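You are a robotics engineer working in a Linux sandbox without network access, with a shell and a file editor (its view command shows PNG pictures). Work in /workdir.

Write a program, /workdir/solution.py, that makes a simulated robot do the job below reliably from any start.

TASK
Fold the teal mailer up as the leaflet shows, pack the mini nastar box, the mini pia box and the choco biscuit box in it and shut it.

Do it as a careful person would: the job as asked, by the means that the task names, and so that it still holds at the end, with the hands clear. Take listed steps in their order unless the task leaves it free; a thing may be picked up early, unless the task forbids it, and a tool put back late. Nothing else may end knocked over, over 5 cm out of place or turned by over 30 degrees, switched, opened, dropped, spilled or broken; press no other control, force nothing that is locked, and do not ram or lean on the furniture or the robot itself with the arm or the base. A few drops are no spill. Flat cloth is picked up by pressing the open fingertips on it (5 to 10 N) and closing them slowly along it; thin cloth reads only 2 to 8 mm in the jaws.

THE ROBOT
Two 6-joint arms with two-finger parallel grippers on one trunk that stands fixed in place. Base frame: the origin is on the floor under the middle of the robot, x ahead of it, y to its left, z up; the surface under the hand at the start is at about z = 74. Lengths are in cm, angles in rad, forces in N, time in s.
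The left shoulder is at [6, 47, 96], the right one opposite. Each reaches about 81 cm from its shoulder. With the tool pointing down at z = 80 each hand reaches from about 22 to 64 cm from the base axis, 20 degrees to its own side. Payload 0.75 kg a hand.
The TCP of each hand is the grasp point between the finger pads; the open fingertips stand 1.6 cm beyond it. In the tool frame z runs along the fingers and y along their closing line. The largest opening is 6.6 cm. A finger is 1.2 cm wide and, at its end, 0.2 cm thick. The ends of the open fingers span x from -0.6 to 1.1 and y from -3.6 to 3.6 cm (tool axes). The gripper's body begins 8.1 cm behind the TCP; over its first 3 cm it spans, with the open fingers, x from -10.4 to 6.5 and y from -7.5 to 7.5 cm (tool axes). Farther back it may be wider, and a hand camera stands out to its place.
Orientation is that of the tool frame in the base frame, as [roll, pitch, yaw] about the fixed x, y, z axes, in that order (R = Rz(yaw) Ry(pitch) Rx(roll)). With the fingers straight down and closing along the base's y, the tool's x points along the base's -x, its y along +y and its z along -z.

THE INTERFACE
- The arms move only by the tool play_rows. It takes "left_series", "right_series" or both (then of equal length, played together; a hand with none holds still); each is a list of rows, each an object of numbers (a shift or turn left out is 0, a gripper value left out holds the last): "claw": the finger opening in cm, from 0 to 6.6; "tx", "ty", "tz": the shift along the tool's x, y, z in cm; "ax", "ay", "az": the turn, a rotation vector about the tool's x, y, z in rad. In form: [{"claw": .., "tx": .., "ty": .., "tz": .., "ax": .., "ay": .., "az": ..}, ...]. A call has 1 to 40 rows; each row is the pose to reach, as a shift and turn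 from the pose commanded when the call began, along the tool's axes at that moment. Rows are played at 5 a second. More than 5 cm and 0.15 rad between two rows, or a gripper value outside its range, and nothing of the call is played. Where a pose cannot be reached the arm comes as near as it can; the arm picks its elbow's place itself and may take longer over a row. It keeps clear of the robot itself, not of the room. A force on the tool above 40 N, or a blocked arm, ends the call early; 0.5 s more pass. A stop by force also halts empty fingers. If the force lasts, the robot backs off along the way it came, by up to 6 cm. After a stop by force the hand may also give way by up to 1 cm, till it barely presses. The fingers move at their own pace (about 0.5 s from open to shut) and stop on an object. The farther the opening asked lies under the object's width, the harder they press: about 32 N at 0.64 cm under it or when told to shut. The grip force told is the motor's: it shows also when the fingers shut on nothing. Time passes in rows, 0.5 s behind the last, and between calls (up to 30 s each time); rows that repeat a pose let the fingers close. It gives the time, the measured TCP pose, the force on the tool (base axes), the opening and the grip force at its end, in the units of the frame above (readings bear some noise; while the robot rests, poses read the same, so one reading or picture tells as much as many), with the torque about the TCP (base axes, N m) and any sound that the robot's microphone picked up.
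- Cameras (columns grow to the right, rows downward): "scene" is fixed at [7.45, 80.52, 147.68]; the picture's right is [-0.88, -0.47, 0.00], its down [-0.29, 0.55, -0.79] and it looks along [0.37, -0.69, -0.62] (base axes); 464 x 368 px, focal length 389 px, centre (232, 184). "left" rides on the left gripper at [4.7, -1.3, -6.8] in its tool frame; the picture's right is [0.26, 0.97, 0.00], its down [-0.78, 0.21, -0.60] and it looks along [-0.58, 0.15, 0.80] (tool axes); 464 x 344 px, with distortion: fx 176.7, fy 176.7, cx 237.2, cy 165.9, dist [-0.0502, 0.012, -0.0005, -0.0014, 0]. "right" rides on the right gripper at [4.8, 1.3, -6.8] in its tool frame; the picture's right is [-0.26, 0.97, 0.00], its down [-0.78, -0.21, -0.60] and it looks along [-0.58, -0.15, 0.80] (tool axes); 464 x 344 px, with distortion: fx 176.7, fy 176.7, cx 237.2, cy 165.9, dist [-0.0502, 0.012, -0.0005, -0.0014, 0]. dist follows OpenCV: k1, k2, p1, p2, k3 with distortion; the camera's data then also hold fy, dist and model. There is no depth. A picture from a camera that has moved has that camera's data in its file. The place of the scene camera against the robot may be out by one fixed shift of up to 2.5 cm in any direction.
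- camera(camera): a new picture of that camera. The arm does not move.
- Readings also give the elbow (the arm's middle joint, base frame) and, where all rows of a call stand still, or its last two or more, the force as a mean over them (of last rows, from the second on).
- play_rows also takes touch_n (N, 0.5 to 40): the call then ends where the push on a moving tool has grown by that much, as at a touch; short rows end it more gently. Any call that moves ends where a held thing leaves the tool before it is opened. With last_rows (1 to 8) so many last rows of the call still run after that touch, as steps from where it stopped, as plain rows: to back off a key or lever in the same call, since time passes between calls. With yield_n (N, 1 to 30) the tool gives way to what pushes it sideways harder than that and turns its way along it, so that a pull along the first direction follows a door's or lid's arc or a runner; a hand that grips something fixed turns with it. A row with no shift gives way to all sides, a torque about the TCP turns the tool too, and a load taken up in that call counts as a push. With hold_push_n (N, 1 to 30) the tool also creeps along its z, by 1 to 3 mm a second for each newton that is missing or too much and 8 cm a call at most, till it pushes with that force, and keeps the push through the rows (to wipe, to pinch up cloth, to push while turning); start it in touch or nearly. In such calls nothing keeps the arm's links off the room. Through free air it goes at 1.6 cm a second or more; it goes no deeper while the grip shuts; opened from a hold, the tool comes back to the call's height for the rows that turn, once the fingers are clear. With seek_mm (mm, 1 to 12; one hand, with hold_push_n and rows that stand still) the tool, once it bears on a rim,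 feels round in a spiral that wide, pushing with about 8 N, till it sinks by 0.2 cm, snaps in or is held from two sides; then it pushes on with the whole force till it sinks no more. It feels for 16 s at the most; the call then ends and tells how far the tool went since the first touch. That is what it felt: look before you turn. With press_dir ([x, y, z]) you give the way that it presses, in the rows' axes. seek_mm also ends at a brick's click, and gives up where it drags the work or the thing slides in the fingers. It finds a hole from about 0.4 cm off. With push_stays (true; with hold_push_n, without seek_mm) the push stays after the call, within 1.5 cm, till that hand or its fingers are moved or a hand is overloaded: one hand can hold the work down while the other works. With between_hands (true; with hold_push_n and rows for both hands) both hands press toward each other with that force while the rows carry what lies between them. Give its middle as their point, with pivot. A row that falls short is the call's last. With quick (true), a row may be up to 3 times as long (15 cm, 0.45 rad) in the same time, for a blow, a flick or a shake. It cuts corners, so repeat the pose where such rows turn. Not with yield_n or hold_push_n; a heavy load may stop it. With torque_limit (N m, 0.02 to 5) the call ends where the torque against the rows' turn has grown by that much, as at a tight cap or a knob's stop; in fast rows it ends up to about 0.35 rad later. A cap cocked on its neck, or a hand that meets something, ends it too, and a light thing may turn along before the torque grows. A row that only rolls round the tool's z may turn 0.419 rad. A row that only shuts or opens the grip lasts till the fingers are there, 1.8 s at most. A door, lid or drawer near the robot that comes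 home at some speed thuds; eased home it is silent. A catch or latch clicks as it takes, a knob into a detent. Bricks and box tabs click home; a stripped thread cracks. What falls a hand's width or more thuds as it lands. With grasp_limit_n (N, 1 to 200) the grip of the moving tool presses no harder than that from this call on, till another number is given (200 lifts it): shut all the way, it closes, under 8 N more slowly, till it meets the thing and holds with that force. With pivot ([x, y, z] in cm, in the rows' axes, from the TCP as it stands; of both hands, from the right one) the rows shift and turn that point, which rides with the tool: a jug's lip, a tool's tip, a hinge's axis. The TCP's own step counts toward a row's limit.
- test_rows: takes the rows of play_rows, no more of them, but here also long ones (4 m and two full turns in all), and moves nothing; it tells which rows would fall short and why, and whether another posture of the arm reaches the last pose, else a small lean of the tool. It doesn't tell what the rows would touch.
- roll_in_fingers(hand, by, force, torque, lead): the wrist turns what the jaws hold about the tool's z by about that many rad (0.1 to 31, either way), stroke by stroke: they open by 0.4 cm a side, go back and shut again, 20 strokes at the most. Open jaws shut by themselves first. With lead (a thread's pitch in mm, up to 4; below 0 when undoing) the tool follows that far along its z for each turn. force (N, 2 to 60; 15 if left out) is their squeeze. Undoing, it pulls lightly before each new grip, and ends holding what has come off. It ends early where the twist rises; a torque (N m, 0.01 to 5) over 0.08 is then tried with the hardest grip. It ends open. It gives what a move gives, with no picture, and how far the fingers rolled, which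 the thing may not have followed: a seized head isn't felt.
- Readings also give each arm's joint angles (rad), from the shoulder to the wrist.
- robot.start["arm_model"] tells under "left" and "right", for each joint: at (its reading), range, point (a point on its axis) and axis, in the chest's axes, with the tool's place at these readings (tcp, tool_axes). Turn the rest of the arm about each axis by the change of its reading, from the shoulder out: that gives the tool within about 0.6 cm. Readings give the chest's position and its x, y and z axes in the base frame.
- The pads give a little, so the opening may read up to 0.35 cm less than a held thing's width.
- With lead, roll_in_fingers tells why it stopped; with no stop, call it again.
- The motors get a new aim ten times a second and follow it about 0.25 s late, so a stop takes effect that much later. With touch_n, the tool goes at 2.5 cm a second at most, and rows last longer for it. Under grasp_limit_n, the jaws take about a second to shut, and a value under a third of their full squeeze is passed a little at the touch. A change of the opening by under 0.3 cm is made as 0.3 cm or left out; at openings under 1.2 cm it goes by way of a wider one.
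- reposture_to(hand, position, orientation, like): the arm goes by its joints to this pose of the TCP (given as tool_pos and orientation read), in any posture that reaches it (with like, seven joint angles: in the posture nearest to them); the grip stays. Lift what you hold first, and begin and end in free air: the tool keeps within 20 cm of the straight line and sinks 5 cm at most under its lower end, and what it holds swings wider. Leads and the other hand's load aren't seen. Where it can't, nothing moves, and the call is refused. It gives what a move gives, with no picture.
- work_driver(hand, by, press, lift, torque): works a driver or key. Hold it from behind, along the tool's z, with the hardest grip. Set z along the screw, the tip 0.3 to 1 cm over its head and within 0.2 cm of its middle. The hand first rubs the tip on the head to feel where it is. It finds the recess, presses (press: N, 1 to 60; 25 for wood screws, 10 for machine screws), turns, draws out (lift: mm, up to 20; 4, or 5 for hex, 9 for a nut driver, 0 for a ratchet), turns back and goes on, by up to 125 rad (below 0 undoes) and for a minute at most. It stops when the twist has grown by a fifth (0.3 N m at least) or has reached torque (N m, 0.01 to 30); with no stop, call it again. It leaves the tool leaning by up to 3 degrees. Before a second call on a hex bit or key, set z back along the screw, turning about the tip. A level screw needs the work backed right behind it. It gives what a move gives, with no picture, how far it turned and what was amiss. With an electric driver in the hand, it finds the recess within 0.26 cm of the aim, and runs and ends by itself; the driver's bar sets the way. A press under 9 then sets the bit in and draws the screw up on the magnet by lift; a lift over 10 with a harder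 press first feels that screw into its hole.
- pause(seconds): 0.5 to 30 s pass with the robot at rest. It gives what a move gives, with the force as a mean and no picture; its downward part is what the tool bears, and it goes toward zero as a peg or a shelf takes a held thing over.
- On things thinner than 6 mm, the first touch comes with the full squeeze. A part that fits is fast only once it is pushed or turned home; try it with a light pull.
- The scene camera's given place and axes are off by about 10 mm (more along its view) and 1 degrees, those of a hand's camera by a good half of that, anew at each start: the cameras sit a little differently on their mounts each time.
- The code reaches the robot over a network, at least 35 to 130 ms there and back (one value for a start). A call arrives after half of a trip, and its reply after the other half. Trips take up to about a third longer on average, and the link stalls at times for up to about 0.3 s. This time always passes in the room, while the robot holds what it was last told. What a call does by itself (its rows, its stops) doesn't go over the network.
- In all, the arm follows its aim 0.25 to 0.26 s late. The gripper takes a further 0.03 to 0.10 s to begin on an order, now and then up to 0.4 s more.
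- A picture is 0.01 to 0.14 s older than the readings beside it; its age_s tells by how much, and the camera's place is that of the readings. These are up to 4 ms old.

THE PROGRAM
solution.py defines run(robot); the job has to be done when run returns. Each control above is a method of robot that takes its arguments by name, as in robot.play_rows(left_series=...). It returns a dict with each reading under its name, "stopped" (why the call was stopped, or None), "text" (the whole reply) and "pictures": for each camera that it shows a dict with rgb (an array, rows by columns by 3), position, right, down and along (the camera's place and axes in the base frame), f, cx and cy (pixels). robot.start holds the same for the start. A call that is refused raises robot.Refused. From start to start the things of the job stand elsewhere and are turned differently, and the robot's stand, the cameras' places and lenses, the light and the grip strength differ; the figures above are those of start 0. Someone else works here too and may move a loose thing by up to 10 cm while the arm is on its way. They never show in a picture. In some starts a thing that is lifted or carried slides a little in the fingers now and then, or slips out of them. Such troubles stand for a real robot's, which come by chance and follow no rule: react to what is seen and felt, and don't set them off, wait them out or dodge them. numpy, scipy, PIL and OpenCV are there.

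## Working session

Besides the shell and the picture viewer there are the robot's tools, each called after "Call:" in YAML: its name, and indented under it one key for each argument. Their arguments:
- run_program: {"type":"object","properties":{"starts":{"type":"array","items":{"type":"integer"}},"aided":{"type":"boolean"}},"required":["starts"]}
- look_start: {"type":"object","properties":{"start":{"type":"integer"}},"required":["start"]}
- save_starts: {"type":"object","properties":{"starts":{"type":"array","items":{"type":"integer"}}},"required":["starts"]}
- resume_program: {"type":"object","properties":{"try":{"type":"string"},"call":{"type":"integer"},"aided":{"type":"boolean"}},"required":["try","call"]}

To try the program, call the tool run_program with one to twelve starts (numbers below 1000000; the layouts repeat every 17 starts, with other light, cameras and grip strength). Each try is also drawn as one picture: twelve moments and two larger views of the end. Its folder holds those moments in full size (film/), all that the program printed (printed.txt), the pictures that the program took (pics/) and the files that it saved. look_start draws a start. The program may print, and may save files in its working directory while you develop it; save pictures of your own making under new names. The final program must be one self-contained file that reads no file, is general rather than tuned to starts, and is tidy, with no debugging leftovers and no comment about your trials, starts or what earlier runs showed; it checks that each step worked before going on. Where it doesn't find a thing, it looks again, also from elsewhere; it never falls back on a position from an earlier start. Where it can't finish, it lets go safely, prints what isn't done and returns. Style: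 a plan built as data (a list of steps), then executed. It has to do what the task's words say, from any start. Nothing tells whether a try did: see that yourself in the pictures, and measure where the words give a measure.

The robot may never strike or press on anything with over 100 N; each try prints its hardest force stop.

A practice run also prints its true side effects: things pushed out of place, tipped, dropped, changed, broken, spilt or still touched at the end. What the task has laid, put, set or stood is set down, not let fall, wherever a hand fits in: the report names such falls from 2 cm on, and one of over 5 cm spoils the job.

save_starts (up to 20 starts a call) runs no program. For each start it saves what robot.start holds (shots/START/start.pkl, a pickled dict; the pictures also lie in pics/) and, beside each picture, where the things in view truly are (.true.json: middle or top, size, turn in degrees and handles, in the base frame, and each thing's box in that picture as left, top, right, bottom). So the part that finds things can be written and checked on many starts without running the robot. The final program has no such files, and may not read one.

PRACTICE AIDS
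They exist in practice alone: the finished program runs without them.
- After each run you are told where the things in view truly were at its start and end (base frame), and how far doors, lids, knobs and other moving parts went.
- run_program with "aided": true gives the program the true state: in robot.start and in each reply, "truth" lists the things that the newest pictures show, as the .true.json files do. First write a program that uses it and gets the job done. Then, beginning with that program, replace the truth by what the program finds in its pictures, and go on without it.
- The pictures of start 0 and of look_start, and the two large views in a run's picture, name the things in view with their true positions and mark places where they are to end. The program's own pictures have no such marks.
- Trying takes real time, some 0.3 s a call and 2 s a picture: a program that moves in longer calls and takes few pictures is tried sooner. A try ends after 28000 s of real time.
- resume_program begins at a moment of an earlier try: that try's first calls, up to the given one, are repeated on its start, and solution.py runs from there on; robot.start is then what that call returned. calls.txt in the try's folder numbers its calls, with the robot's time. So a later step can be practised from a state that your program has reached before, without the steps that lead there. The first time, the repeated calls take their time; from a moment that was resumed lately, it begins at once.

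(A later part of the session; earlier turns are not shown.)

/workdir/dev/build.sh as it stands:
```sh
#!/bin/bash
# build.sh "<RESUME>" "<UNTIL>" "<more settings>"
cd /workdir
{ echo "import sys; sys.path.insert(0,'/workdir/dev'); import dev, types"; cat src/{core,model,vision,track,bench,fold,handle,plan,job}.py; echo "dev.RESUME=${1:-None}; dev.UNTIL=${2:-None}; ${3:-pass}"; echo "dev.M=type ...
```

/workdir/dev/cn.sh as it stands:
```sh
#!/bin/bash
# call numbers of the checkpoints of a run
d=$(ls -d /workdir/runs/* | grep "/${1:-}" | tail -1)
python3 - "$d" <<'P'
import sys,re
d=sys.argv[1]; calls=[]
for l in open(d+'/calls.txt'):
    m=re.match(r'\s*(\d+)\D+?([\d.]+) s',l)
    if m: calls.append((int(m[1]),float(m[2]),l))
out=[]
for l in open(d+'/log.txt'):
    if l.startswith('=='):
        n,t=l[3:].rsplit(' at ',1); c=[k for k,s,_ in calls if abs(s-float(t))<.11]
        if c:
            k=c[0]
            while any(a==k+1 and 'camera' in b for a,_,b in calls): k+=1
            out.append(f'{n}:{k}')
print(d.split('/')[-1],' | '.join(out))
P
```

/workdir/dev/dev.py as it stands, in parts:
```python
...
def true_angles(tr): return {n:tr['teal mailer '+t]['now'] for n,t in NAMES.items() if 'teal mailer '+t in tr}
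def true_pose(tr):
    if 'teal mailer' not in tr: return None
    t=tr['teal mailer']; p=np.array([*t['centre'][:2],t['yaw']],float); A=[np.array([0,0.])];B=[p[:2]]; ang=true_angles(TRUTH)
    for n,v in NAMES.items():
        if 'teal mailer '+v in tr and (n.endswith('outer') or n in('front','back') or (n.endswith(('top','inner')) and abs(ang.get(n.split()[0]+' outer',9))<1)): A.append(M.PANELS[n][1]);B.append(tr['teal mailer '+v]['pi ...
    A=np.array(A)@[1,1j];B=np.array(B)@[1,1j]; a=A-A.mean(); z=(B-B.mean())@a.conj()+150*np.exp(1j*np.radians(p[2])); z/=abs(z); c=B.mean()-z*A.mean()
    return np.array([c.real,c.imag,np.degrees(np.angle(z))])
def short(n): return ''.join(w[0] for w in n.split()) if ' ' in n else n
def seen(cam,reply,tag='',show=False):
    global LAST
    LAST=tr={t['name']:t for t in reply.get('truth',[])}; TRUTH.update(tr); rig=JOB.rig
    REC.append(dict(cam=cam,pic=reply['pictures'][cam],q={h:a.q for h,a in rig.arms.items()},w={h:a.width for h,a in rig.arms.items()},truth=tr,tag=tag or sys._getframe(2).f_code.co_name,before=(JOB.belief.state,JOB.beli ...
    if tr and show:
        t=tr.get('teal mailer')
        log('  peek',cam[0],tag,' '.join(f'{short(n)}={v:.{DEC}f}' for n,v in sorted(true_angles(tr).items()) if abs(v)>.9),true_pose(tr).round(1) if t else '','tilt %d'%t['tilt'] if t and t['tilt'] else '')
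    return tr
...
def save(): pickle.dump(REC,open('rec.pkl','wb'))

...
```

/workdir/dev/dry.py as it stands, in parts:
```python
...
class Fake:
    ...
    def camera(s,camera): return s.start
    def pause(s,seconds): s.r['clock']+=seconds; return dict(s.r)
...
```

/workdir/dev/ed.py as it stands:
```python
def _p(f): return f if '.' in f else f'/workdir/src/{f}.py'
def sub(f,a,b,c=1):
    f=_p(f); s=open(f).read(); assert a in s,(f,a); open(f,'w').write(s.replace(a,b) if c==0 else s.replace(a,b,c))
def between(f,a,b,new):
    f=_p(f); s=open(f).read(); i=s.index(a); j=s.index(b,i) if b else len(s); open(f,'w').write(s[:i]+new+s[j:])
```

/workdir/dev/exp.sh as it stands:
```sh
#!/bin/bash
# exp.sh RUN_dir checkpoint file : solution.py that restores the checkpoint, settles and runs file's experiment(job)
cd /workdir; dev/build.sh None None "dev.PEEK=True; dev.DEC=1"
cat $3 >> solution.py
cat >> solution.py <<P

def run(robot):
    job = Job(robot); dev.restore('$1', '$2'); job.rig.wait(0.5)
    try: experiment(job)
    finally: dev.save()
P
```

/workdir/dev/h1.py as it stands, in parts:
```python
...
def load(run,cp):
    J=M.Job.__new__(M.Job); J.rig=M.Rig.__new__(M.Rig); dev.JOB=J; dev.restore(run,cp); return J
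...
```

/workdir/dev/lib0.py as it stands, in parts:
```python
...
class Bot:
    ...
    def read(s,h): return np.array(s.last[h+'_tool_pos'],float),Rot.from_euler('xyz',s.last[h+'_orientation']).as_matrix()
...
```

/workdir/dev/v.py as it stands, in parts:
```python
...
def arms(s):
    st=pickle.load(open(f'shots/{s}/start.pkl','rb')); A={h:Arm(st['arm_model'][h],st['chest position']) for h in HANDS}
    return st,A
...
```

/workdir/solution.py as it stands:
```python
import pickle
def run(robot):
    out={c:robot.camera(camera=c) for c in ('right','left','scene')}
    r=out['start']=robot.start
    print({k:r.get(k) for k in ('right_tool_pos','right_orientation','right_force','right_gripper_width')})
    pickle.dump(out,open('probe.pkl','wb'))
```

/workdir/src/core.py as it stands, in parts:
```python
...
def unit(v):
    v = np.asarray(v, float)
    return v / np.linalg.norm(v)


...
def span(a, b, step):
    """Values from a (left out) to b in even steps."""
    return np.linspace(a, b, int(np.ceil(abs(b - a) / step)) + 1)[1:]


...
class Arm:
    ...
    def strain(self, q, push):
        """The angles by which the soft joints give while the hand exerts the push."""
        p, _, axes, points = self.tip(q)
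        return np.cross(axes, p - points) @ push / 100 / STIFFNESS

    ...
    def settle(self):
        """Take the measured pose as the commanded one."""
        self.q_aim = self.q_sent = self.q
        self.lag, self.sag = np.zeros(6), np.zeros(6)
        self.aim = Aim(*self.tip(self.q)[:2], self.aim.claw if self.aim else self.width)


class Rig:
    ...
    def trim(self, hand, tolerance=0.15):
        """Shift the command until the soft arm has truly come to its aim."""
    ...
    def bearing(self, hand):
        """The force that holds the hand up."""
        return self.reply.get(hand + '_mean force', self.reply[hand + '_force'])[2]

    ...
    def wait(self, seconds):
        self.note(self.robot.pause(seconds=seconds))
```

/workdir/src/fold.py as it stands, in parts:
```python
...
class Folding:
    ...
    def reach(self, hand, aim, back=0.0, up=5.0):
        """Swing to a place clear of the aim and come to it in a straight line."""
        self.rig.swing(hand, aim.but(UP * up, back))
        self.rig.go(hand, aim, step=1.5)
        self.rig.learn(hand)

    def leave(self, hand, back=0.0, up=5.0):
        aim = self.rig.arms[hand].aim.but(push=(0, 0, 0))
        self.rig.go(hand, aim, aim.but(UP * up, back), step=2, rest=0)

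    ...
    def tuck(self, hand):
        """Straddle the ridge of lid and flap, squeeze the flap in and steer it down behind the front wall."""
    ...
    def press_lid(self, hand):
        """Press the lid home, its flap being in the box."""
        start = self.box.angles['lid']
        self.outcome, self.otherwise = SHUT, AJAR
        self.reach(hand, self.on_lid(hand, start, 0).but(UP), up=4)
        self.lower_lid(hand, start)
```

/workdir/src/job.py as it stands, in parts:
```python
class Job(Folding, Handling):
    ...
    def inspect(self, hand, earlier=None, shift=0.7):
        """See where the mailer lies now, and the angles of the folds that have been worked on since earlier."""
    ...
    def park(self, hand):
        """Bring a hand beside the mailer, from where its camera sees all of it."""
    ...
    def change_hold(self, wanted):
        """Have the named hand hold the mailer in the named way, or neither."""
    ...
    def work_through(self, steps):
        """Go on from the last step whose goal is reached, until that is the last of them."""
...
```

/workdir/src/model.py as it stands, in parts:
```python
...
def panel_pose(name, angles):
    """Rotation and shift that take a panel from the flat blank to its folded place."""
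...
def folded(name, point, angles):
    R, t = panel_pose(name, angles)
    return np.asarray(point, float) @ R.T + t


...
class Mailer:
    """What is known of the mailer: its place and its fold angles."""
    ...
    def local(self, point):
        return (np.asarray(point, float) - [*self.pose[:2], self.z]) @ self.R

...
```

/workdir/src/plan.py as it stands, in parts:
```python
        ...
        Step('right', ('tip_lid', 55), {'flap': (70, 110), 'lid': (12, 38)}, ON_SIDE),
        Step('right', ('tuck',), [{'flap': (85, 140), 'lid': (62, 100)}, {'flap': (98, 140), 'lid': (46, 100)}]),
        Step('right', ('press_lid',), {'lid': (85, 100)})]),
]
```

```bash
cd /workdir && dev/cn.sh 079_start106 | tr '|' '\n' | tail -3; cat > dev/x2.py <<'E'

def state(job,tag):
    tr=dev.seen('left',job.robot.camera(camera='left'),tag); A={**job.box.angles,**dev.true_angles(tr)}; p=dev.true_pose(tr); B=Mailer(*(p+job.bias),job.box.z); a=job.rig.arms['right']; t,R=a.tip(a.q)[:2]
    F=sorted([B.local(t+k*a.width/2*R[:,1]) for k in(-1,1)],key=lambda f:f[1]); out=[]
    for f,n in zip(F,('flap','lid')):
        Rr,tt=panel_pose(n,A); l=Rr.T@(f-tt); out.append('%s r%.1f g%.1f'%(n,abs(l[1]-FLAP_V),-l[2]))
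    dev.log('  S',tag,'lid %.1f flap %.1f lw %.0f rw %.0f'%(A['lid'],A['flap'],A['left wing'],A['right wing']),'w',a.width,*out,p.round(1),'G',job.rig.reply.get('right_grasp_force'),'Fz %.0f'%job.rig.bearing('right'))
def experiment(job):
    dev.PEEK=False; steps=PLAN[-1][1]; job.work_through(steps[:2]); job.change_hold(None)
    box,rig,hand,s=job.box,job.rig,'right',1; job.bias=box.pose-dev.true_pose(dev.LAST); dev.QUIET=True
    for name,rl,rf,top,ahead in (('base',3.6,3.6,126,0),('tight',3.6,3.6,140,0),('ahead',3.6,3.6,140,12),('asym',3.0,4.4,140,12),('tighter',3.6,3.6,150,12)):
        lid,flap=box.angles['lid'],box.angles['flap']
        def on(lid, flap, push=0.0):
            angles = {**box.angles, 'lid': lid, 'flap': flap}
            f=np.interp(flap,[80,125],[0,1]); m=(rl+rf)/2
            on_lid = folded('lid', (s, FLAP_V - rl-f*(m-rl), -0.05), angles)
            across = folded('flap', (s, FLAP_V + rf+f*(m-rf), -0.05), angles) - on_lid
            wrist = unit(np.cross(across, (1, 0, 0))) + [0.3 * s, 0, 0]
            return box.aim(on_lid, wrist, across, np.linalg.norm(across), (s, 0, 0), -push * UP)
        dev.log('#',name,lid,flap)
        job.reach(hand, on(lid, flap).but(back=1, claw=OPEN), up=3)
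        rig.go(hand, on(lid, flap).but(claw=OPEN)); rig.trim(hand); state(job,'above')
        path=[(lid+ahead*min(1,2*f),flap+f*(top-flap)) for f in span(0,1,1/8)]
        for k in (0,4): rig.go(hand,*[on(*x) for x in path[k:k+4]],rest=3*(k>0)); state(job,'bent')
        rig.go(hand,*[on(a,top,2) for a in span(lid+ahead,38,3)],on(38,top,2),rest=2); state(job,'38')
        rig.go(hand,*[on(*x) for x in path[::-1]],on(lid,flap).but(claw=OPEN)); job.leave(hand,back=1,up=3); job.park(hand)
        earlier=dict(box.angles); box.angles['lid']+=1; box.angles['flap']+=1; job.inspect(hand,earlier)
E
dev/exp.sh 079_start106 'shut the lid' dev/x2.py
```

```text
 fold the left wing in:694 
 shut the lid:713 
 end:748
```

Call:
resume_program:
  try: "079_start106"
  call: 713
  aided: true

```text
start 106: the program crashed; ended at 1577 s after 55 calls; force stops 0; side effects: none; picture: runs/082_start106/film.png
truly, at the start (base frame, cm): teal mailer middle [32.7, 2.6, 74.1], turned -127.0 degrees; mini nastar box middle [36.5, 30.0, 74.8], turned -133.0 degrees; teal mailer inside top [33.0, 2.4, 74.3], turned -127.0 degrees; mini pia box middle [31.4, -29.4, 74.8], turned 34.0 degrees; choco biscuit box middle [49.3, -26.2, 74.8], turned 18.0 degrees; teal mailer right lid wing middle [39.7, -15.9, 74.1], turned to 0.0 degrees (shut 90.0, open 0.0); teal mailer right back ear middle [32.9, -11.0, 74.1], turned to 0.0 degrees (shut 90.0, open 0.0); teal mailer front wall middle [25.9, 7.8, 74.1], turned to -0.0 degrees (shut 90.0, open 0.0); teal mailer left front ear middle [32.5, 16.2, 74.1], turned to -0.0 degrees (shut 90.0, open 0.0); teal mailer right wall top middle [22.7, -10.5, 74.1], turned to 0.0 degrees (shut 90.0, open 0.0); teal mailer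 right inner wall middle [20.3, -13.6, 74.1], turned to 0.0 degrees (shut 90.0, open 0.0); teal mailer left outer wall middle [40.3, 12.5, 74.1], turned to -0.0 degrees (shut 90.0, open 0.0); teal mailer right front ear middle [19.5, -0.8, 74.1], turned to -0.0 degrees (shut 90.0, open 0.0); teal mailer lid middle [46.1, -7.7, 74.1], turned to -0.0 degrees (shut 90.0, open 0.0); teal mailer right outer wall middle [25.1, -7.3, 74.1], turned to -0.0 degrees (shut 90.0, open 0.0); teal mailer tuck flap middle [52.5, -12.6, 74.1], turned to -0.0 degrees (shut 90.0, open 0.0)
truly, at the end (base frame, cm): teal mailer middle [40.5, -2.5, 74.1], turned -87.0 degrees; mini nastar box middle [40.5, -2.7, 75.1], turned -86.0 degrees; mini pia box middle [40.4, -2.2, 76.7], turned 91.0 degrees; choco biscuit box middle [40.4, -1.7, 78.3], turned 92.0 degrees; teal mailer right lid wing middle [41.5, -10.0, 84.7], turned to 94.5 degrees (shut 90.0, open 0.0); teal mailer right wall top middle [40.9, -11.0, 81.4], turned to 93.4 degrees (shut 90.0, open 0.0); teal mailer left lid wing middle [40.7, 4.9, 84.7], turned to 96.5 degrees (shut 90.0, open 0.0); teal mailer left wall top middle [40.0, 6.0, 81.4], turned to 94.2 degrees (shut 90.0, open 0.0); teal mailer right outer wall middle [40.9, -11.3, 77.8], turned to 89.6 degrees (shut 90.0, open 0.0); teal mailer right inner wall middle [40.9, -10.6, 77.9], turned to 86.1 degrees (shut 90.0, open 0.0); teal mailer left outer wall middle [40.0, 6.3, 77.8], turned to 89.7 degrees (shut 90.0, open 0.0); teal mailer left inner wall middle [40.0, 5.6, 77.8], turned to 85.2 degrees (shut 90.0, open 0.0); teal mailer tuck flap middle [38.5, -2.6, 89.5], turned to 80.0 degrees (shut 90.0, open 0.0); teal mailer lid middle [43.5, -2.3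, 85.8], turned to 21.5 degrees (shut 90.0, open 0.0); teal mailer front wall middle [35.5, -2.8, 77.8], turned to 89.6 degrees (shut 90.0, open 0.0); teal mailer back wall middle [45.3, -2.3, 77.8], turned to 90.6 degrees (shut 90.0, open 0.0)
truly, parts that move: teal mailer right lid wing turns from 90 (shut) to 0 (open) degrees: 0 at the start, -25.7 to 162.8 on the way, 94.5 at the end; teal mailer right back ear turns from 90 (shut) to 0 (open) degrees: 0 at the start, -70 to 159.8 on the way, 89.4 at the end; teal mailer front wall turns from 90 (shut) to 0 (open) degrees: -0 at the start, -0 to 148 on the way, 89.6 at the end; teal mailer left front ear turns from 90 (shut) to 0 (open) degrees: -0 at the start, -27.4 to 161.3 on the way, 89.6 at the end; teal mailer right wall top turns from 90 (shut) to 0 (open) degrees: 0 at the start, -0.1 to 99.3 on the way, 93.4 at the end; teal mailer right inner wall turns from 90 (shut) to 0 (open) degrees: 0 at the start, 0 to 110.4 on the way, 86.1 at the end; teal mailer left outer wall turns from 90 (shut) to 0 (open) degrees: -0 at the start, -0 to 90.4 on the way, 89.7 at the end; teal mailer right front ear turns from 90 (shut) to 0 (open) degrees: -0 at the start, -27.4 to 160.2 on the way, 89.4 at the end
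Traceback (most recent call last):
  File "solution.py", line 2004, in run
    try: experiment(job)
         ~~~~~~~~~~^^^^^
  File "solution.py", line 1994, in experiment
    job.reach(hand, on(lid, flap).but(back=1, claw=OPEN), up=3)
    ~~~~~~~~~^^^^^^^^^^^^^^^^^^^^^^^^^^^^^^^^^^^^^^^^^^^^^^^^^^
  File "solution.py", line 937, in reach
    self.rig.swing(hand, aim.but(UP * up, back))
    ~~~~~~~~~~~~~~^^^^^^^^^^^^^^^^^^^^^^^^^^^^^^
  File "solution.py", line 281, in swing
    raise Trouble(f'the {hand} hand cannot reach {aim.p.round()}')
<run_path>.Trouble: the right hand cannot reach [41. -4. 92.]
```

```bash
cd /workdir; grep -E '^(#|  S )' runs/082_start106/log.txt | cut -c1-160
```

```text
# base 22.401225217917663 78.19092165780187
  S above lid 21.5 flap 80.1 lw 97 rw 94 w 6.58 flap r3.7 g0.7 lid r3.7 g0.5 [ 38.2  -2.5 -89.2] G 0.2 Fz -2
  S bent lid 24.6 flap 100.3 lw 97 rw 94 w 4.84 flap r3.0 g0.0 lid r3.6 g0.5 [ 38.2  -2.5 -89.2] G 0.9 Fz 0
  S bent lid 29.4 flap 114.1 lw 97 rw 94 w 3.67 flap r2.9 g-0.0 lid r3.2 g0.2 [ 38.9  -2.4 -87.1] G 0.5 Fz 1
  S 38 lid 45.2 flap 114.5 lw 96 rw 94 w 3.59 flap r2.9 g-0.0 lid r3.1 g0.1 [ 38.9  -2.4 -87.1] G 3.7 Fz -0
# tight 22.449742734378265 79.33064933045313
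  S above lid 21.5 flap 80.1 lw 96 rw 94 w 6.58 flap r3.8 g0.3 lid r3.8 g0.5 [ 38.9  -2.5 -88.1] G 0.0 Fz -0
  S bent lid 24.0 flap 98.9 lw 96 rw 94 w 4.44 flap r3.0 g-0.0 lid r3.0 g0.4 [ 38.9  -2.5 -88.1] G 0.4 Fz 1
  S bent lid 32.5 flap 114.4 lw 96 rw 94 w 2.71 flap r2.2 g0.0 lid r2.1 g0.1 [ 40.4  -2.4 -85.9] G 1.4 Fz 1
  S 38 lid 45.9 flap 112.9 lw 96 rw 94 w 2.68 flap r2.2 g0.0 lid r2.0 g0.1 [ 40.4  -2.4 -85.9] G 1.0 Fz 0
# ahead 22.714164295908144 78.14885212878026
```

```bash
cd /workdir && echo in:; grep -hE '^[0-9]+ r \[1\.0 -1\.[234] 10\.[123]\]' runs/0[5-7]*/log.txt | awk '{print $13}' | sort -n | uniq -c | tr '\n' ';'; echo; echo ez; grep -hE '^[0-9]+ r \[1\.0 -1\.[234] 10\.[123]\]' runs/0[5-7]*/log.txt | awk '{printf "%.1f\n", $9}' | sort -n | uniq -c | tr '\n' ';'; echo; echo pressed; grep -hE '^[0-9]+ r \[0\.9 -[34]\.[0-9] 7\.[123]\]' runs/0[5-7]*/log.txt | awk '$13>12{printf "%.1f\n", $5+$9}' | sort -n | uniq -c | tr '\n' ';'; echo; grep -hE '^[0-9]+ r \[0\.9 -[34]\.[0-9] 7\.[123]\]' runs/0[5-7]*/log.txt | awk '{print $13}' | sort -n | uniq -c | tr '\n' ';' | tr -s ' '; echo; echo at63;  grep -hE '^[0-9]+ r \[0\.8 -3\.[0-9] 9\.[456]\]' runs/0[5-7]*/log.txt | awk '{printf "%d\n", $13}' | sort -n | uniq -c | tr '\n' ';'| tr -s ' '; for s in 106 111; do awk -v a=$([ $s = 106 ] && echo 819 || echo 767) '$1>=a{printf "%s", $4=="camera"?" ["$1"] ":substr($4,2,1)}' runs/078_start$s/calls.txt; echo; done
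```

```text
in:
      7 -1;     10 -0;      9 0;      5 1;      4 2;      1 3;      3 4;      5 5;      2 6;      1 8;
ez
      1 -0.4;      5 -0.3;      3 -0.2;      9 -0.1;      4 -0.0;      6 0.0;     10 0.1;      2 0.2;      2 0.3;      1 0.4;      2 0.5;      1 0.6;      1 1.0;
pressed
      2 6.8;     14 6.9;     24 7.0;      8 7.1;      1 8.0;      1 8.1;      2 8.2;      1 8.3;      1 8.7;      1 9.1;      3 9.2;
 1 3; 7 4; 10 5; 2 6; 4 7; 5 8; 8 9; 6 10; 4 11; 1 12; 3 15; 3 16; 7 17; 6 18; 10 19; 10 20; 7 21; 4 22; 1 25; 1 26; 3 28; 1 29; 1 36; 1 37;
at63
 1 1; 4 2; 18 3; 21 4; 3 5; [819] lll [823] llllallll [833] llllallll [843] llllallll [853] llllllll [862] llllllll [871] llllall [879] 
 [767] lll [771] llllallll [781] llllallll [791] llllallll [801] llllllll [810] llllllll [819] 
```

```bash
cd /workdir && for d in runs/0{5,6,7}*_start*; do [ -f $d/log.txt ] || continue; awk -v d=${d#runs/} '/^[0-9]+ r \[1\.0 -1\.[234] 10\.[123]\]/{if($13>=2){f=1;s=$7" "$8" "$9" F "$11" "$12" "$13" w "$15}; next} f&&/^[0-9]+ r \[0\.[89] -[34]/{s=s" | "$5+$9" F"$13} f&&/^  see/{t=""; for(i=4;i<=NF;i++) if($i~/^!?(flap|lid|lw|rw)=/) t=t" "$i; print d,s,t;f=0}' $d/log.txt; done | sed 's/_start/_/'
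```

```text
050_28 0.21 0.02 -0.18 F -1 -0 6 w 3.65 | 9.22 F5 | 9.24 F28 | 9.24 F37 | 15.04 F-4  lid=39 flap=83 lw=98 rw=95
050_28 0.34 0.00 -0.27 F -1 -0 6 w 3.53 | 9.24 F4 | 9.12 F28 | 9.15 F36 | 15.01 F-4  lid=39 flap=83 lw=101 rw=98
050_28 0.09 0.05 -0.04 F -4 2 2 w 3.65 | 9.52 F3 | 8.12 F15 | 8.03 F25 | 15.41 F-5  lid=101 flap=73 lw=101 rw=97
052_29 0.56 1.29 0.46 F -1 3 8 w 3.7 | 8.7 F1 | 8.19 F19 | 8.17 F29 | 14.74 F-4  lid=-35 flap=60 lw=83 rw=75 !lid=-28 !flap=82 !rw=80
056_30 0.29 0.23 -0.29 F -1 -0 5 w 3.51 | 9.08 F3 | 7 F11 | 7.02 F21 | 14.8 F-5  lid=92 flap=91 lw=92 rw=98
057_37 -0.07 0.18 0.04 F -5 2 2 w 3.62 | 9.26 F3 | 7.08 F11 | 7.11 F22 | 14.98 F-4  lid=91 flap=87 lw=94 rw=102 !rw=94
057_40 -0.16 -0.17 0.46 F -6 2 2 w 3.6 | 9.93 F3 | 7.18 F4 | 6.98 F16 | 15.45 F-4  lid=91 flap=87 lw=99 rw=97
058_48 0.06 0.34 0.96 F -2 2 4 w 3.52 | 9.36 F5 | 7.06 F9 | 7 F17 | 15.08 F-5  lid=91 flap=87 lw=96 rw=98 !rw=94
059_61 0.37 -0.26 0.08 F -4 1 3 w 3.6 | 9.31 F5 | 6.91 F7 | 6.93 F19 | 14.96 F-4  lid=91 flap=87 lw=108 rw=97 !lw=97
061_55 -0.11 -0.32 0.02 F 4 -1 4 w 3.64 | 9.39 F3 | 6.94 F9 | 6.92 F19 | 15 F-5  lid=91 flap=87 lw=94 rw=100
061_57 -0.41 -0.48 0.19 F -2 -0 5 w 3.64 | 9.45 F4 | 6.94 F9 | 6.93 F20 | 15.12 F-5  lid=85 flap=89 lw=94 rw=96 !lid=91
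070_75 -0.03 -0.20 0.05 F -1 -0 5 w 3.6 | 9.51 F4 | 8.72 F20 | 8.34 F28 | 14.97 F-4  lid=69 flap=115 lw=96 rw=102 !rw=89
070_78 0.29 -0.35 0.02 F -6 2 2 w 3.66 | 9.35 F4 | 6.88 F5 | 6.98 F18 | 15.15 F-4  lid=91 flap=87 lw=100 rw=94
070_81 -0.02 -0.26 0.06 F 6 2 4 w 3.71 | 9.57 F4 | 7.12 F9 | 7.08 F17 | 14.72 F-4  lid=91 flap=88 lw=104 rw=101 !lw=96 !rw=95
072_81 0.04 0.19 0.64 F -1 1 5 w 3.54 | 9.25 F3 | 7.1 F10 | 7.05 F22 | 15.09 F-4  lid=92 flap=87 lw=105 rw=101 !lw=96 !rw=95
074_81 0.19 0.07 -0.19 F 0 0 5 w 3.65 | 9.22 F2 | 7.03 F9 | 7.01 F20 | 14.95 F-5  lid=92 flap=87 lw=93 rw=100 !rw=95
```

```bash
cd /workdir && python3 - <<'E'
exec(open('dev/ed.py').read())
sub('plan',"""        Step('right', ('tuck',), [{'flap': (85, 140), 'lid': (62, 100)}, {'flap': (98, 140), 'lid': (46, 100)}]),
        Step('right', ('press_lid',), {'lid': (85, 100)})]),""","""        Step('right', ('tuck',), [{'flap': (85, 140), 'lid': (62, 100)}, {'flap': (98, 140), 'lid': (46, 100)}], ON_SIDE),
        Step('right', ('press_lid',), {'lid': (85, 100)})]),""")
E
cat > dev/x3.py <<'E'

def state(job,tag):
    tr=dev.seen('scene',job.robot.camera(camera='scene'),tag); A={**job.box.angles,**dev.true_angles(tr)}; p=dev.true_pose(tr); B=Mailer(*(p+job.bias),job.box.z); a=job.rig.arms['right']; t,R=a.tip(a.q)[:2]
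    F=sorted([B.local(t+k*a.width/2*R[:,1]) for k in(-1,1)],key=lambda f:f[1]); out=[]
    for f,n in zip(F,('flap','lid')):
        Rr,tt=panel_pose(n,A); l=Rr.T@(f-tt); out.append('%s r%.1f g%.1f'%(n,abs(l[1]-FLAP_V),-l[2]))
    dev.log('  S',tag,'lid %.1f flap %.1f lw %.0f rw %.0f'%(A['lid'],A['flap'],A['left wing'],A['right wing']),'w',a.width,*out,p.round(1),'G',job.rig.reply.get('right_grasp_force'),'Fz %.0f'%job.rig.bearing('right'))
def adopt(job,pose):
    rig=job.rig
    for a in rig.arms.values(): a.settle()
    a=rig.arms['left']; a.aim=a.aim.but(claw=2.3,push=-22*UP); a.q_sent=a.q+a.strain(a.q,a.aim.push); job.holding=('left','hold_side')
    job.box.pose[:]=pose; e=dict(job.box.angles); job.box.angles.update(lid=22,flap=79); job.inspect('right',e); job.bias=job.box.pose-dev.true_pose(dev.LAST)
    dev.peek=lambda h,t:state(job,t)
def experiment(job):
    adopt(job,(38.3,-3.6,-88)); job.work_through(PLAN[-1][1]); job.change_hold(None)
E
dev/exp.sh 079_start106 'shut the lid' dev/x3.py
```

```text
(no output)
```

Call:
resume_program:
  try: "078_start106"
  call: 800
  aided: true

```text
start 106: the program ran to its end; ended at 1749 s after 27 calls; force stops 0; side effects: none; picture: runs/083_start106/film.png
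truly, at the start (base frame, cm): teal mailer middle [32.7, 2.6, 74.1], turned -127.0 degrees; mini nastar box middle [36.5, 30.0, 74.8], turned -133.0 degrees; teal mailer inside top [33.0, 2.4, 74.3], turned -127.0 degrees; mini pia box middle [31.4, -29.4, 74.8], turned 34.0 degrees; choco biscuit box middle [49.3, -26.2, 74.8], turned 18.0 degrees; teal mailer right lid wing middle [39.7, -15.9, 74.1], turned to 0.0 degrees (shut 90.0, open 0.0); teal mailer right back ear middle [32.9, -11.0, 74.1], turned to 0.0 degrees (shut 90.0, open 0.0); teal mailer front wall middle [25.9, 7.8, 74.1], turned to -0.0 degrees (shut 90.0, open 0.0); teal mailer left front ear middle [32.5, 16.2, 74.1], turned to -0.0 degrees (shut 90.0, open 0.0); teal mailer right wall top middle [22.7, -10.5, 74.1], turned to 0.0 degrees (shut 90.0, open 0.0); teal mailer right inner wall middle [20.3, -13.6, 74.1], turned to 0.0 degrees (shut 90.0, open 0.0); teal mailer left outer wall middle [40.3, 12.5, 74.1], turned to -0.0 degrees (shut 90.0, open 0.0); teal mailer right front ear middle [19.5, -0.8, 74.1], turned to -0.0 degrees (shut 90.0, open 0.0); teal mailer lid middle [46.1, -7.7, 74.1], turned to -0.0 degrees (shut 90.0, open 0.0); teal mailer right outer wall middle [25.1, -7.3, 74.1], turned to -0.0 degrees (shut 90.0, open 0.0); teal mailer tuck flap middle [52.5, -12.6, 74.1], turned to -0.0 degrees (shut 90.0, open 0.0)
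truly, at the end (base frame, cm): teal mailer middle [38.7, -3.3, 74.2], turned -87.0 degrees; teal mailer left wall top middle [38.2, 5.2, 81.4], turned to 94.9 degrees (shut 90.0, open 0.0); teal mailer right wall top middle [39.1, -11.8, 81.4], turned to 93.6 degrees (shut 90.0, open 0.0); teal mailer left outer wall middle [38.2, 5.5, 77.8], turned to 89.7 degrees (shut 90.0, open 0.0); teal mailer left lid wing middle [38.1, 4.0, 79.6], turned to 97.7 degrees (shut 90.0, open 0.0); teal mailer right lid wing middle [38.8, -10.7, 79.6], turned to 97.6 degrees (shut 90.0, open 0.0); teal mailer right outer wall middle [39.1, -12.2, 77.8], turned to 89.6 degrees (shut 90.0, open 0.0); teal mailer lid middle [38.7, -3.3, 82.2], turned to 79.5 degrees (shut 90.0, open 0.0); teal mailer tuck flap middle [34.1, -3.6, 79.7], turned to 98.9 degrees (shut 90.0, open 0.0); teal mailer front wall middle [33.7, -3.6, 77.8], turned to 89.3 degrees (shut 90.0, open 0.0); teal mailer back wall middle [43.5, -3.1, 77.8], turned to 91.0 degrees (shut 90.0, open 0.0); leaflet middle [70.9, 20.9, 87.3], turned -79.0 degrees
truly, parts that move: teal mailer right lid wing turns from 90 (shut) to 0 (open) degrees: 0 at the start, -21.5 to 166.5 on the way, 97.6 at the end; teal mailer right back ear turns from 90 (shut) to 0 (open) degrees: 0 at the start, -72.3 to 159.2 on the way, 89.4 at the end; teal mailer front wall turns from 90 (shut) to 0 (open) degrees: -0 at the start, -0 to 151.7 on the way, 89.3 at the end; teal mailer left front ear turns from 90 (shut) to 0 (open) degrees: -0 at the start, -40.8 to 160.8 on the way, 89.4 at the end; teal mailer right wall top turns from 90 (shut) to 0 (open) degrees: 0 at the start, -0.1 to 98.1 on the way, 93.6 at the end; teal mailer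 right inner wall turns from 90 (shut) to 0 (open) degrees: 0 at the start, 0 to 111.8 on the way, 85.8 at the end; teal mailer left outer wall turns from 90 (shut) to 0 (open) degrees: -0 at the start, -0.1 to 90.4 on the way, 89.7 at the end; teal mailer right front ear turns from 90 (shut) to 0 (open) degrees: -0 at the start, -40.8 to 158.4 on the way, 89.4 at the end
```

```bash
cd /workdir; cat runs/083_start106/log.txt | sed 's/  */ /g' | cut -c1-140 | head -40
```

```text
 see 0.94 308 lid=23 flap=79 lw=100 rw=112 [ 38.4 -3.5 -88.1] [-0.3 0.1 0.1] !rw=98
- right tuck 
 lean 0.3
1711 r [1.3 0.7 18.2] e 0.30 -0.35 -0.45 F 10 -12 -3 w 6.56 
1712 r [1.3 0.7 15.2] e 0.05 -0.09 -0.21 F -2 1 2 w 6.56 
1713 r [1.0 0.3 14.3] e 0.16 0.35 0.07 F -5 6 1 w 6.56 
1714 r [0.9 -0.0 14.3] e 0.31 0.35 -0.23 F -11 14 -0 w 6.56 
1715 r [0.7 -0.1 14.5] e 0.26 0.22 -0.24 F -0 -0 -4 w 6.56 
 S above lid 21.5 flap 79.5 lw 98 rw 98 w 6.56 flap r4.2 g0.2 lid r3.9 g0.0 [ 38.6 -3.6 -88.2] G 0.0 Fz -4
1718 r [1.0 1.0 13.1] e 0.02 -0.29 0.37 F -4 4 4 w 3.63 STOP stopped in row 11 (right hand): the held thing left the tool; the commanded pos
 ['stopped in row 11 (right hand): the held thing left the tool; the commanded pose is now the measured one']
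1719 l [-8.4 -1.1 6.2] e 0.04 -0.06 -0.02 F 3 3 19 w 2.62 
1720 r [1.0 1.0 13.1] e -0.08 -0.19 0.50 F 6 -5 2 w 3.61 
 S bent lid 27.1 flap 114.4 lw 98 rw 98 w 3.61 flap r2.7 g-0.2 lid r3.1 g0.5 [ 38.7 -3.6 -88. ] G 3.8 Fz 2
1723 r [1.0 -1.3 10.2] e -0.48 -0.10 0.07 F -4 -0 2 w 3.61 
 S in lid 60.9 flap 114.4 lw 98 rw 98 w 3.61 flap r2.5 g-0.5 lid r3.4 g0.7 [ 38.7 -3.6 -87.9] G 3.9 Fz 2
1725 r [0.8 -3.1 9.5] e -0.33 0.94 0.23 F 6 -3 3 w 6.01 
1727 r [0.9 -3.9 7.2] e -0.21 0.72 -0.20 F 6 -4 6 w 5.96 
 S down lid 91.5 flap 88.2 lw 98 rw 98 w 5.96 flap r0.6 g1.6 lid r4.1 g-0.0 [ 38.8 -3.6 -87.8] G 0.5 Fz 6
1729 r [0.9 -3.9 7.2] e -0.19 0.82 -0.10 F 4 -4 18 w 5.94 
 S pressed lid 91.5 flap 88.2 lw 98 rw 98 w 5.94 flap r0.4 g1.5 lid r4.2 g0.1 [ 38.8 -3.6 -87.8] G 0.0 Fz 18
1737 r [0.9 -3.9 15.2] e -0.05 0.78 -0.13 F 1 0 -5 w 5.96 
1741 r [21.0 -3.0 15.0] e -0.39 1.01 0.87 F -1 7 -4 w 6.56 
 see 0.73 253 lid=92 flap=88 lw=100 rw=112 [ 38.5 -3.5 -88.6] [-0.2 0.1 -0.8]
1746 l [-8.3 -1.4 6.2] e -0.03 -0.06 0.19 F -1 -2 4 w 2.35 
1747 l [-13.1 -1.4 9.8] e 0.09 -0.16 -0.19 F 4 4 -6 w 2.29 
1749 l [-21.0 -3.0 15.0] e 0.32 -0.07 -0.07 F 3 6 -4 w 6.56 
 see 0.75 241 lid=92 flap=88 lw=100 rw=112 [ 38.3 -3.5 -86.7] [-0.4 -0.1 0.3] !lid=80 !flap=99 !rw=98
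```

```bash
cd /workdir && python3 - <<'E'
import pickle,sys,numpy as np
sys.path.insert(0,'dev'); import dev
from PIL import Image
R=pickle.load(open('runs/083_start106/rec.pkl','rb'))
for r in R[-4:]: print(r['clock'],r['cam'],{dev.short(k):v for k,v in dev.true_angles(r['truth']).items()},r['truth'].get('teal mailer',{}).get('centre'),r['truth'].get('teal mailer',{}).get('tilt'))
a=Image.fromarray(np.uint8(R[-2]['pic']['rgb'])).crop((170,0,370,160)).resize((500,400),Image.LANCZOS); b=Image.fromarray(np.uint8(R[-1]['pic']['rgb'])).crop((100,0,300,160)).resize((500,400),Image.LANCZOS)
W=Image.new('RGB',(1000,400)); W.paste(a,(0,0)); W.paste(b,(500,0)); W.save('m.png')
E
grep -c click runs/083_start106/log.txt; awk '/== shut the lid/{f=1} FNR==1{f=0} f&&/click/{print FILENAME, $0}' runs/0[5-7]*/log.txt | cut -c1-160 | head -5; grep -hE '^- right press_lid' -B1 runs/0[5-7]*/log.txt | grep see | sed 's/  */ /g' | cut -c1-120
```

```text
1727.2 scene {'front': 89.3, 'lid': 91.5, 'flap': 88.2, 'lfe': 89.4, 'lbe': 89.4, 'lw': 97.8, 'lo': 89.7, 'lt': 95.1, 'li': 84.6, 'rw': 97.7, 'rt': 93.6} [38.8, -3.6, 74.1] 0
1729.4 scene {'front': 89.3, 'lid': 91.5, 'flap': 88.2, 'lfe': 89.4, 'lbe': 89.4, 'lw': 97.8, 'lo': 89.7, 'lt': 95.1, 'li': 84.6, 'rw': 97.7, 'rt': 93.6} [38.8, -3.6, 74.1] 0
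1741.3 right {'front': 89.3, 'back': 91.0, 'lid': 89.9, 'flap': 89.8, 'lfe': 89.4, 'lbe': 89.5, 'lw': 97.8, 'lo': 89.7, 'lt': 95.1, 'li': 84.6, 'rt': 93.6} [38.8, -3.6, 74.1] 0
1748.6 left {'front': 89.3, 'lid': 79.5, 'flap': 98.9, 'lw': 97.7, 'lo': 89.7, 'lt': 94.9, 'li': 84.8, 'rw': 97.6, 'ro': 89.6, 'rt': 93.6} [38.7, -3.3, 74.2] 0
0
 see 0.96 282 lid=85 flap=89 lw=94 rw=96 [ 35.4 1.7 -99.1] [-0.1 -0. 0.1] !lid=91
 see 0.85 237 lid=69 flap=115 lw=96 rw=102 [ 35.8 -0.7 -100.1] [-0.2 0.3 -0. ] !rw=89
 see 0.89 266 lid=86 flap=90 lw=96 rw=105 [ 37.6 -2.1 -86.7] [-0.3 0.1 -0.5] !rw=94
 see 0.88 263 lid=87 flap=89 lw=96 rw=105 [ 37.7 -2.1 -86.9] [-0.4 0.1 -0.7] !rw=94
 see 0.87 261 lid=87 flap=89 lw=96 rw=105 [ 37.7 -2. -87. ] [-0.4 0.1 -1. ] !rw=94
```

View /workdir/m.png

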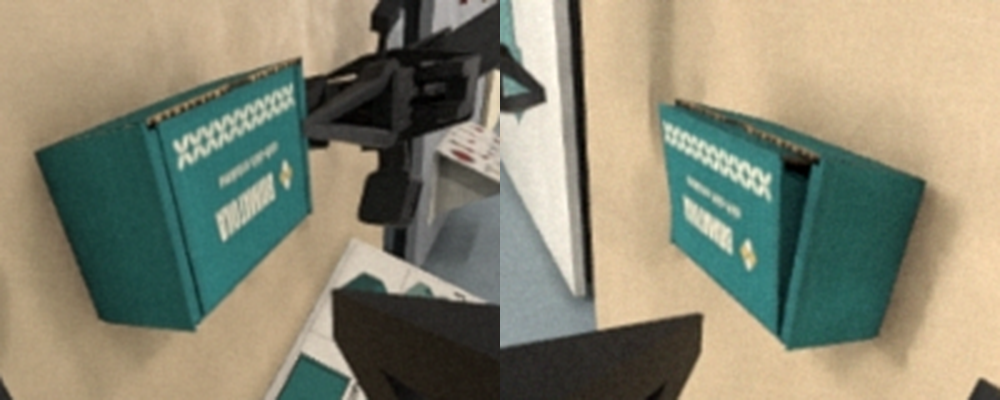

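```bash
cd /workdir && python3 - <<'E'
s=open('dev/x3.py').read(); s=s[:s.index('def experiment')]
open('dev/x4.py','w').write(s+'''def watch(job,tag,ts):
    out=[]
    for t in ts:
        job.rig.wait(t); A=dev.true_angles(dev.seen('scene',job.robot.camera(camera='scene'),tag)); out.append('%.0f:%.1f/%.1f'%(job.rig.reply['clock'],A['lid'],A.get('flap',0)))
    dev.log('  W',tag,*out)
def experiment(job):
    adopt(job,(38.3,-3.6,-88)); dev.peek=lambda *a:0
    job.tuck('right'); job.box.angles.update(SHUT); watch(job,'held',[.5,2,4,8,16]); job.park('right')
    job.change_hold(None); watch(job,'free',[.5,4,16])
    job.box.angles.update(lid=80); job.press_lid('right'); watch(job,'pressed',[.5,4,16,30,30])
''')
E
dev/exp.sh 079_start106 'shut the lid' dev/x4.py
```

```text
(no output)
```

Call:
resume_program:
  try: "078_start106"
  call: 800
  aided: true

```text
start 106: the program ran to its end; ended at 1901 s after 51 calls; force stops 0; side effects: none; picture: runs/084_start106/film.png
truly, at the start (base frame, cm): teal mailer middle [32.7, 2.6, 74.1], turned -127.0 degrees; mini nastar box middle [36.5, 30.0, 74.8], turned -133.0 degrees; teal mailer inside top [33.0, 2.4, 74.3], turned -127.0 degrees; mini pia box middle [31.4, -29.4, 74.8], turned 34.0 degrees; choco biscuit box middle [49.3, -26.2, 74.8], turned 18.0 degrees; teal mailer right lid wing middle [39.7, -15.9, 74.1], turned to 0.0 degrees (shut 90.0, open 0.0); teal mailer right back ear middle [32.9, -11.0, 74.1], turned to 0.0 degrees (shut 90.0, open 0.0); teal mailer front wall middle [25.9, 7.8, 74.1], turned to -0.0 degrees (shut 90.0, open 0.0); teal mailer left front ear middle [32.5, 16.2, 74.1], turned to -0.0 degrees (shut 90.0, open 0.0); teal mailer right wall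 top middle [22.7, -10.5, 74.1], turned to 0.0 degrees (shut 90.0, open 0.0); teal mailer right inner wall middle [20.3, -13.6, 74.1], turned to 0.0 degrees (shut 90.0, open 0.0); teal mailer left outer wall middle [40.3, 12.5, 74.1], turned to -0.0 degrees (shut 90.0, open 0.0); teal mailer right front ear middle [19.5, -0.8, 74.1], turned to -0.0 degrees (shut 90.0, open 0.0); teal mailer lid middle [46.1, -7.7, 74.1], turned to -0.0 degrees (shut 90.0, open 0.0); teal mailer right outer wall middle [25.1, -7.3, 74.1], turned to -0.0 degrees (shut 90.0, open 0.0); teal mailer tuck flap middle [52.5, -12.6, 74.1], turned to -0.0 degrees (shut 90.0, open 0.0)
truly, at the end (base frame, cm): mini pia box middle [38.8, -3.4, 76.7], turned -89.0 degrees; teal mailer lid middle [38.7, -3.6, 81.2], turned to 91.4 degrees (shut 90.0, open 0.0); teal mailer right wall top middle [39.0, -12.2, 81.4], turned to 93.6 degrees (shut 90.0, open 0.0); teal mailer front wall middle [33.8, -3.8, 77.8], turned to 89.3 degrees (shut 90.0, open 0.0); teal mailer tuck flap middle [34.1, -3.8, 77.7], turned to 88.2 degrees (shut 90.0, open 0.0); teal mailer right lid wing middle [39.2, -11.0, 78.6], turned to 97.6 degrees (shut 90.0, open 0.0); teal mailer left wall top middle [38.4, 4.9, 81.4], turned to 94.2 degrees (shut 90.0, open 0.0); teal mailer right inner wall middle [39.0, -11.8, 77.8], turned to 85.9 degrees (shut 90.0, open 0.0); teal mailer right outer wall middle [39.0, -12.5, 77.8], turned to 89.6 degrees (shut 90.0, open 0.0); teal mailer left lid wing middle [38.7, 3.7, 78.6], turned to 97.7 degrees (shut 90.0, open 0.0); teal mailer back wall middle [43.5, -3.5, 77.8], turned to 91.0 degrees (shut 90.0, open 0.0); teal mailer left inner wall middle [38.4, 4.5, 77.8], turned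 to 85.2 degrees (shut 90.0, open 0.0); teal mailer left outer wall middle [38.4, 5.2, 77.8], turned to 89.7 degrees (shut 90.0, open 0.0); leaflet middle [70.9, 20.9, 87.3], turned -79.0 degrees
truly, parts that move: teal mailer right lid wing turns from 90 (shut) to 0 (open) degrees: 0 at the start, 0 to 97.7 on the way, 97.6 at the end; teal mailer right back ear turns from 90 (shut) to 0 (open) degrees: 0 at the start, 0 to 0 on the way, 0 at the end; teal mailer front wall turns from 90 (shut) to 0 (open) degrees: -0 at the start, -0 to 89.6 on the way, 89.3 at the end; teal mailer left front ear turns from 90 (shut) to 0 (open) degrees: -0 at the start, -0 to -0 on the way, -0 at the end; teal mailer right wall top turns from 90 (shut) to 0 (open) degrees: 0 at the start, 0 to 93.7 on the way, 93.6 at the end; teal mailer right inner wall turns from 90 (shut) to 0 (open) degrees: 0 at the start, 0 to 85.9 on the way, 85.9 at the end; teal mailer left outer wall turns from 90 (shut) to 0 (open) degrees: -0 at the start, -0 to 90.3 on the way, 89.7 at the end; teal mailer right front ear turns from 90 (shut) to 0 (open) degrees: -0 at the start, -0 to -0 on the way, -0 at the end
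```

```bash
cd /workdir; cat runs/084_start106/log.txt | sed 's/  */ /g' | cut -c1-140 | tail -24
```

```text
1711 r [1.3 0.7 18.2] e 0.30 -0.34 -0.52 F 10 -12 -3 w 6.56 
1712 r [1.3 0.7 15.2] e 0.06 0.03 -0.10 F -2 2 2 w 6.56 
1713 r [1.0 0.3 14.3] e 0.29 0.35 -0.25 F -7 9 1 w 6.58 
1714 r [0.8 -0.0 14.5] e 0.33 0.15 -0.35 F -8 10 -3 w 6.56 
1715 r [0.7 0.1 14.6] e 0.32 0.07 -0.28 F 6 -9 -2 w 6.56 
1718 r [1.0 1.0 13.1] e -0.02 -0.32 0.39 F -6 6 3 w 3.65 
1721 r [1.0 -1.3 10.2] e -0.13 -0.55 -0.22 F -7 1 0 w 3.63 
1723 r [0.8 -3.1 9.5] e 0.38 0.47 -0.21 F 3 -3 4 w 6.05 
1724 r [0.9 -3.9 7.2] e 0.53 0.41 -0.24 F 9 -8 10 w 5.98 
1727 r [0.9 -3.9 7.2] e 0.55 0.38 -0.30 F 6 -6 21 w 6.03 
1734 r [0.9 -3.9 15.2] e 0.60 0.58 -0.18 F 1 -0 -5 w 6.01 
 W held 1735:91.1/88.5 1738:90.7/89.0 1742:88.8/90.9 1751:78.9/99.3 1767:78.9/99.3
1772 r [21.0 -3.0 15.0] e 0.17 0.58 0.79 F -1 7 -3 w 6.6 
1775 l [-8.4 -1.1 6.2] e 0.10 0.07 0.22 F -3 -2 3 w 2.4 
1776 l [-13.1 -1.1 9.8] e 0.09 -0.01 -0.22 F 3 4 -6 w 2.33 
1778 l [-21.0 -3.0 15.0] e 0.05 0.00 -0.02 F 3 6 -4 w 6.58 
 see 0.77 243 lid=90 flap=89 lw=100 rw=112 [ 38.3 -3.8 -87.5] [-0.3 -0.1 0.4] !lid=79 !flap=99 !rw=98
 W free 1779:78.8/99.4 1784:78.8/99.4 1800:78.8/99.4
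1805 r [0.8 -3.8 13.1] e 0.15 -0.26 -0.63 F 7 -5 -1 w 6.01 
1806 r [0.8 -3.8 9.1] e -0.03 -0.08 -0.21 F -1 0 3 w 6.01 
1808 r [0.9 -3.9 7.2] e 0.22 0.07 -0.21 F 9 -9 10 w 5.96 
1810 r [0.9 -3.9 7.2] e 0.28 0.14 -0.21 F 3 -3 21 w 5.96 
1817 r [0.9 -3.9 15.2] e 0.25 0.30 -0.39 F 1 1 -5 w 6.01 
 W pressed 1818:91.4/88.2 1823:91.4/88.2 1839:91.4/88.2 1870:91.4/88.2 1901:91.4/88.2
```

```bash
cd /workdir && cat > dev/watch.py <<'E'
def run(robot):
    out=[]
    for t in (.5,4,10,30,30):
        c=robot.pause(seconds=t)['clock']; T={t['name']:t for t in robot.camera(camera='right')['truth']}
        out.append((c,T['teal mailer lid']['now']))
    print(out)
E
cp dev/watch.py solution.py
```

```text
(no output)
```

Call:
resume_program:
  try: "078_start114"
  call: 719
  aided: true

```text
start 114: the program crashed; ended at 1518 s after 2 calls; force stops 0; side effects: none; picture: runs/085_start114/film.png
truly, at the start (base frame, cm): teal mailer middle [25.3, -4.9, 74.1], turned -96.0 degrees; mini nastar box middle [22.8, 33.2, 74.8], turned 78.0 degrees; teal mailer inside top [25.7, -4.9, 74.3], turned -96.0 degrees; mini pia box middle [33.4, -32.1, 74.8], turned 169.0 degrees; choco biscuit box middle [50.4, -26.5, 74.8], turned -123.0 degrees; teal mailer left back ear middle [34.9, 4.8, 74.1], turned to 0.0 degrees (shut 90.0, open 0.0); teal mailer right lid wing middle [40.9, -17.0, 74.1], turned to 0.0 degrees (shut 90.0, open 0.0); teal mailer left lid wing middle [43.2, 3.6, 74.1], turned to 0.0 degrees (shut 90.0, open 0.0); teal mailer left outer wall middle [26.7, 7.6, 74.1], turned to -0.0 degrees (shut 90.0, open 0.0); teal mailer back wall middle [33.9, -5.8, 74.1], turned to -0.0 degrees (shut 90.0, open 0.0); teal mailer left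 wall top middle [27.2, 11.5, 74.1], turned to 0.0 degrees (shut 90.0, open 0.0); teal mailer right back ear middle [32.5, -16.4, 74.1], turned to 0.0 degrees (shut 90.0, open 0.0); teal mailer lid middle [42.2, -6.8, 74.1], turned to -0.0 degrees (shut 90.0, open 0.0); teal mailer left inner wall middle [27.6, 15.4, 74.1], turned to 0.0 degrees (shut 90.0, open 0.0); teal mailer right inner wall middle [23.1, -25.1, 74.1], turned to 0.0 degrees (shut 90.0, open 0.0); teal mailer right wall top middle [23.5, -21.2, 74.1], turned to 0.0 degrees (shut 90.0, open 0.0)
truly, at the end (base frame, cm): teal mailer middle [38.1, -2.4, 74.1], turned -86.0 degrees; mini nastar box middle [38.2, -2.1, 75.1], turned -85.0 degrees; teal mailer inside top [38.5, -2.4, 74.3], turned -86.0 degrees; mini pia box middle [38.2, -2.6, 76.7], turned 94.0 degrees; choco biscuit box middle [38.2, -2.4, 78.3], turned -87.0 degrees; teal mailer right wall top middle [38.6, -10.9, 81.4], turned to 93.4 degrees (shut 90.0, open 0.0); teal mailer left wall top middle [37.5, 6.1, 81.4], turned to 94.1 degrees (shut 90.0, open 0.0); teal mailer right outer wall middle [38.7, -11.3, 77.8], turned to 89.6 degrees (shut 90.0, open 0.0); teal mailer left outer wall middle [37.5, 6.4, 77.8], turned to 89.7 degrees (shut 90.0, open 0.0); teal mailer right lid wing middle [38.8, -9.8, 78.6], turned to 97.1 degrees (shut 90.0, open 0.0); teal mailer left inner wall middle [37.5, 5.7, 77.8], turned to 85.3 degrees (shut 90.0, open 0.0); teal mailer left lid wing middle [37.8, 5.1, 78.6], turned to 94.2 degrees (shut 90.0, open 0.0); teal mailer right back ear middle [41.3, -10.7, 77.6], turned to 89.4 degrees (shut 90.0, open 0.0); teal mailer left back ear middle [40.2, 6.2, 77.6], turned to 89.6 degrees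 (shut 90.0, open 0.0); teal mailer lid middle [38.1, -2.4, 81.3], turned to 91.2 degrees (shut 90.0, open 0.0); teal mailer tuck flap middle [33.4, -2.7, 77.8], turned to 88.5 degrees (shut 90.0, open 0.0)
truly, parts that move: teal mailer left back ear turns from 90 (shut) to 0 (open) degrees: 0 at the start, -73.3 to 158.1 on the way, 89.6 at the end; teal mailer right lid wing turns from 90 (shut) to 0 (open) degrees: 0 at the start, -20.3 to 165.5 on the way, 97.1 at the end; teal mailer left lid wing turns from 90 (shut) to 0 (open) degrees: 0 at the start, 0 to 163.8 on the way, 94.2 at the end; teal mailer left outer wall turns from 90 (shut) to 0 (open) degrees: -0 at the start, -0 to 90.5 on the way, 89.7 at the end; teal mailer back wall turns from 90 (shut) to 0 (open) degrees: -0 at the start, -0 to 161 on the way, 91 at the end; teal mailer left wall top turns from 90 (shut) to 0 (open) degrees: 0 at the start, -0.1 to 98.1 on the way, 94.1 at the end; teal mailer right back ear turns from 90 (shut) to 0 (open) degrees: 0 at the start, -73.3 to 161.4 on the way, 89.4 at the end; teal mailer lid turns from 90 (shut) to 0 (open) degrees: -0 at the start, -73 to 91.5 on the way, 91.2 at the end
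Traceback (most recent call last):
  File "solution.py", line 5, in run
    out.append((c,T['teal mailer lid']['now']))
                  ~^^^^^^^^^^^^^^^^^^^
KeyError: 'teal mailer lid'
```

```bash
cd /workdir && cat > dev/watch.py <<'E'
def run(robot):
    out=[]
    for t in (.5,4,10,30,30):
        c=robot.pause(seconds=t)['clock']; T={t['name']:t for k in('scene','left') for t in robot.camera(camera=k)['truth']}
        out.append((c,T.get('teal mailer lid',{}).get('now')))
    print(out)
E
cp dev/watch.py solution.py
```

```text
(no output)
```

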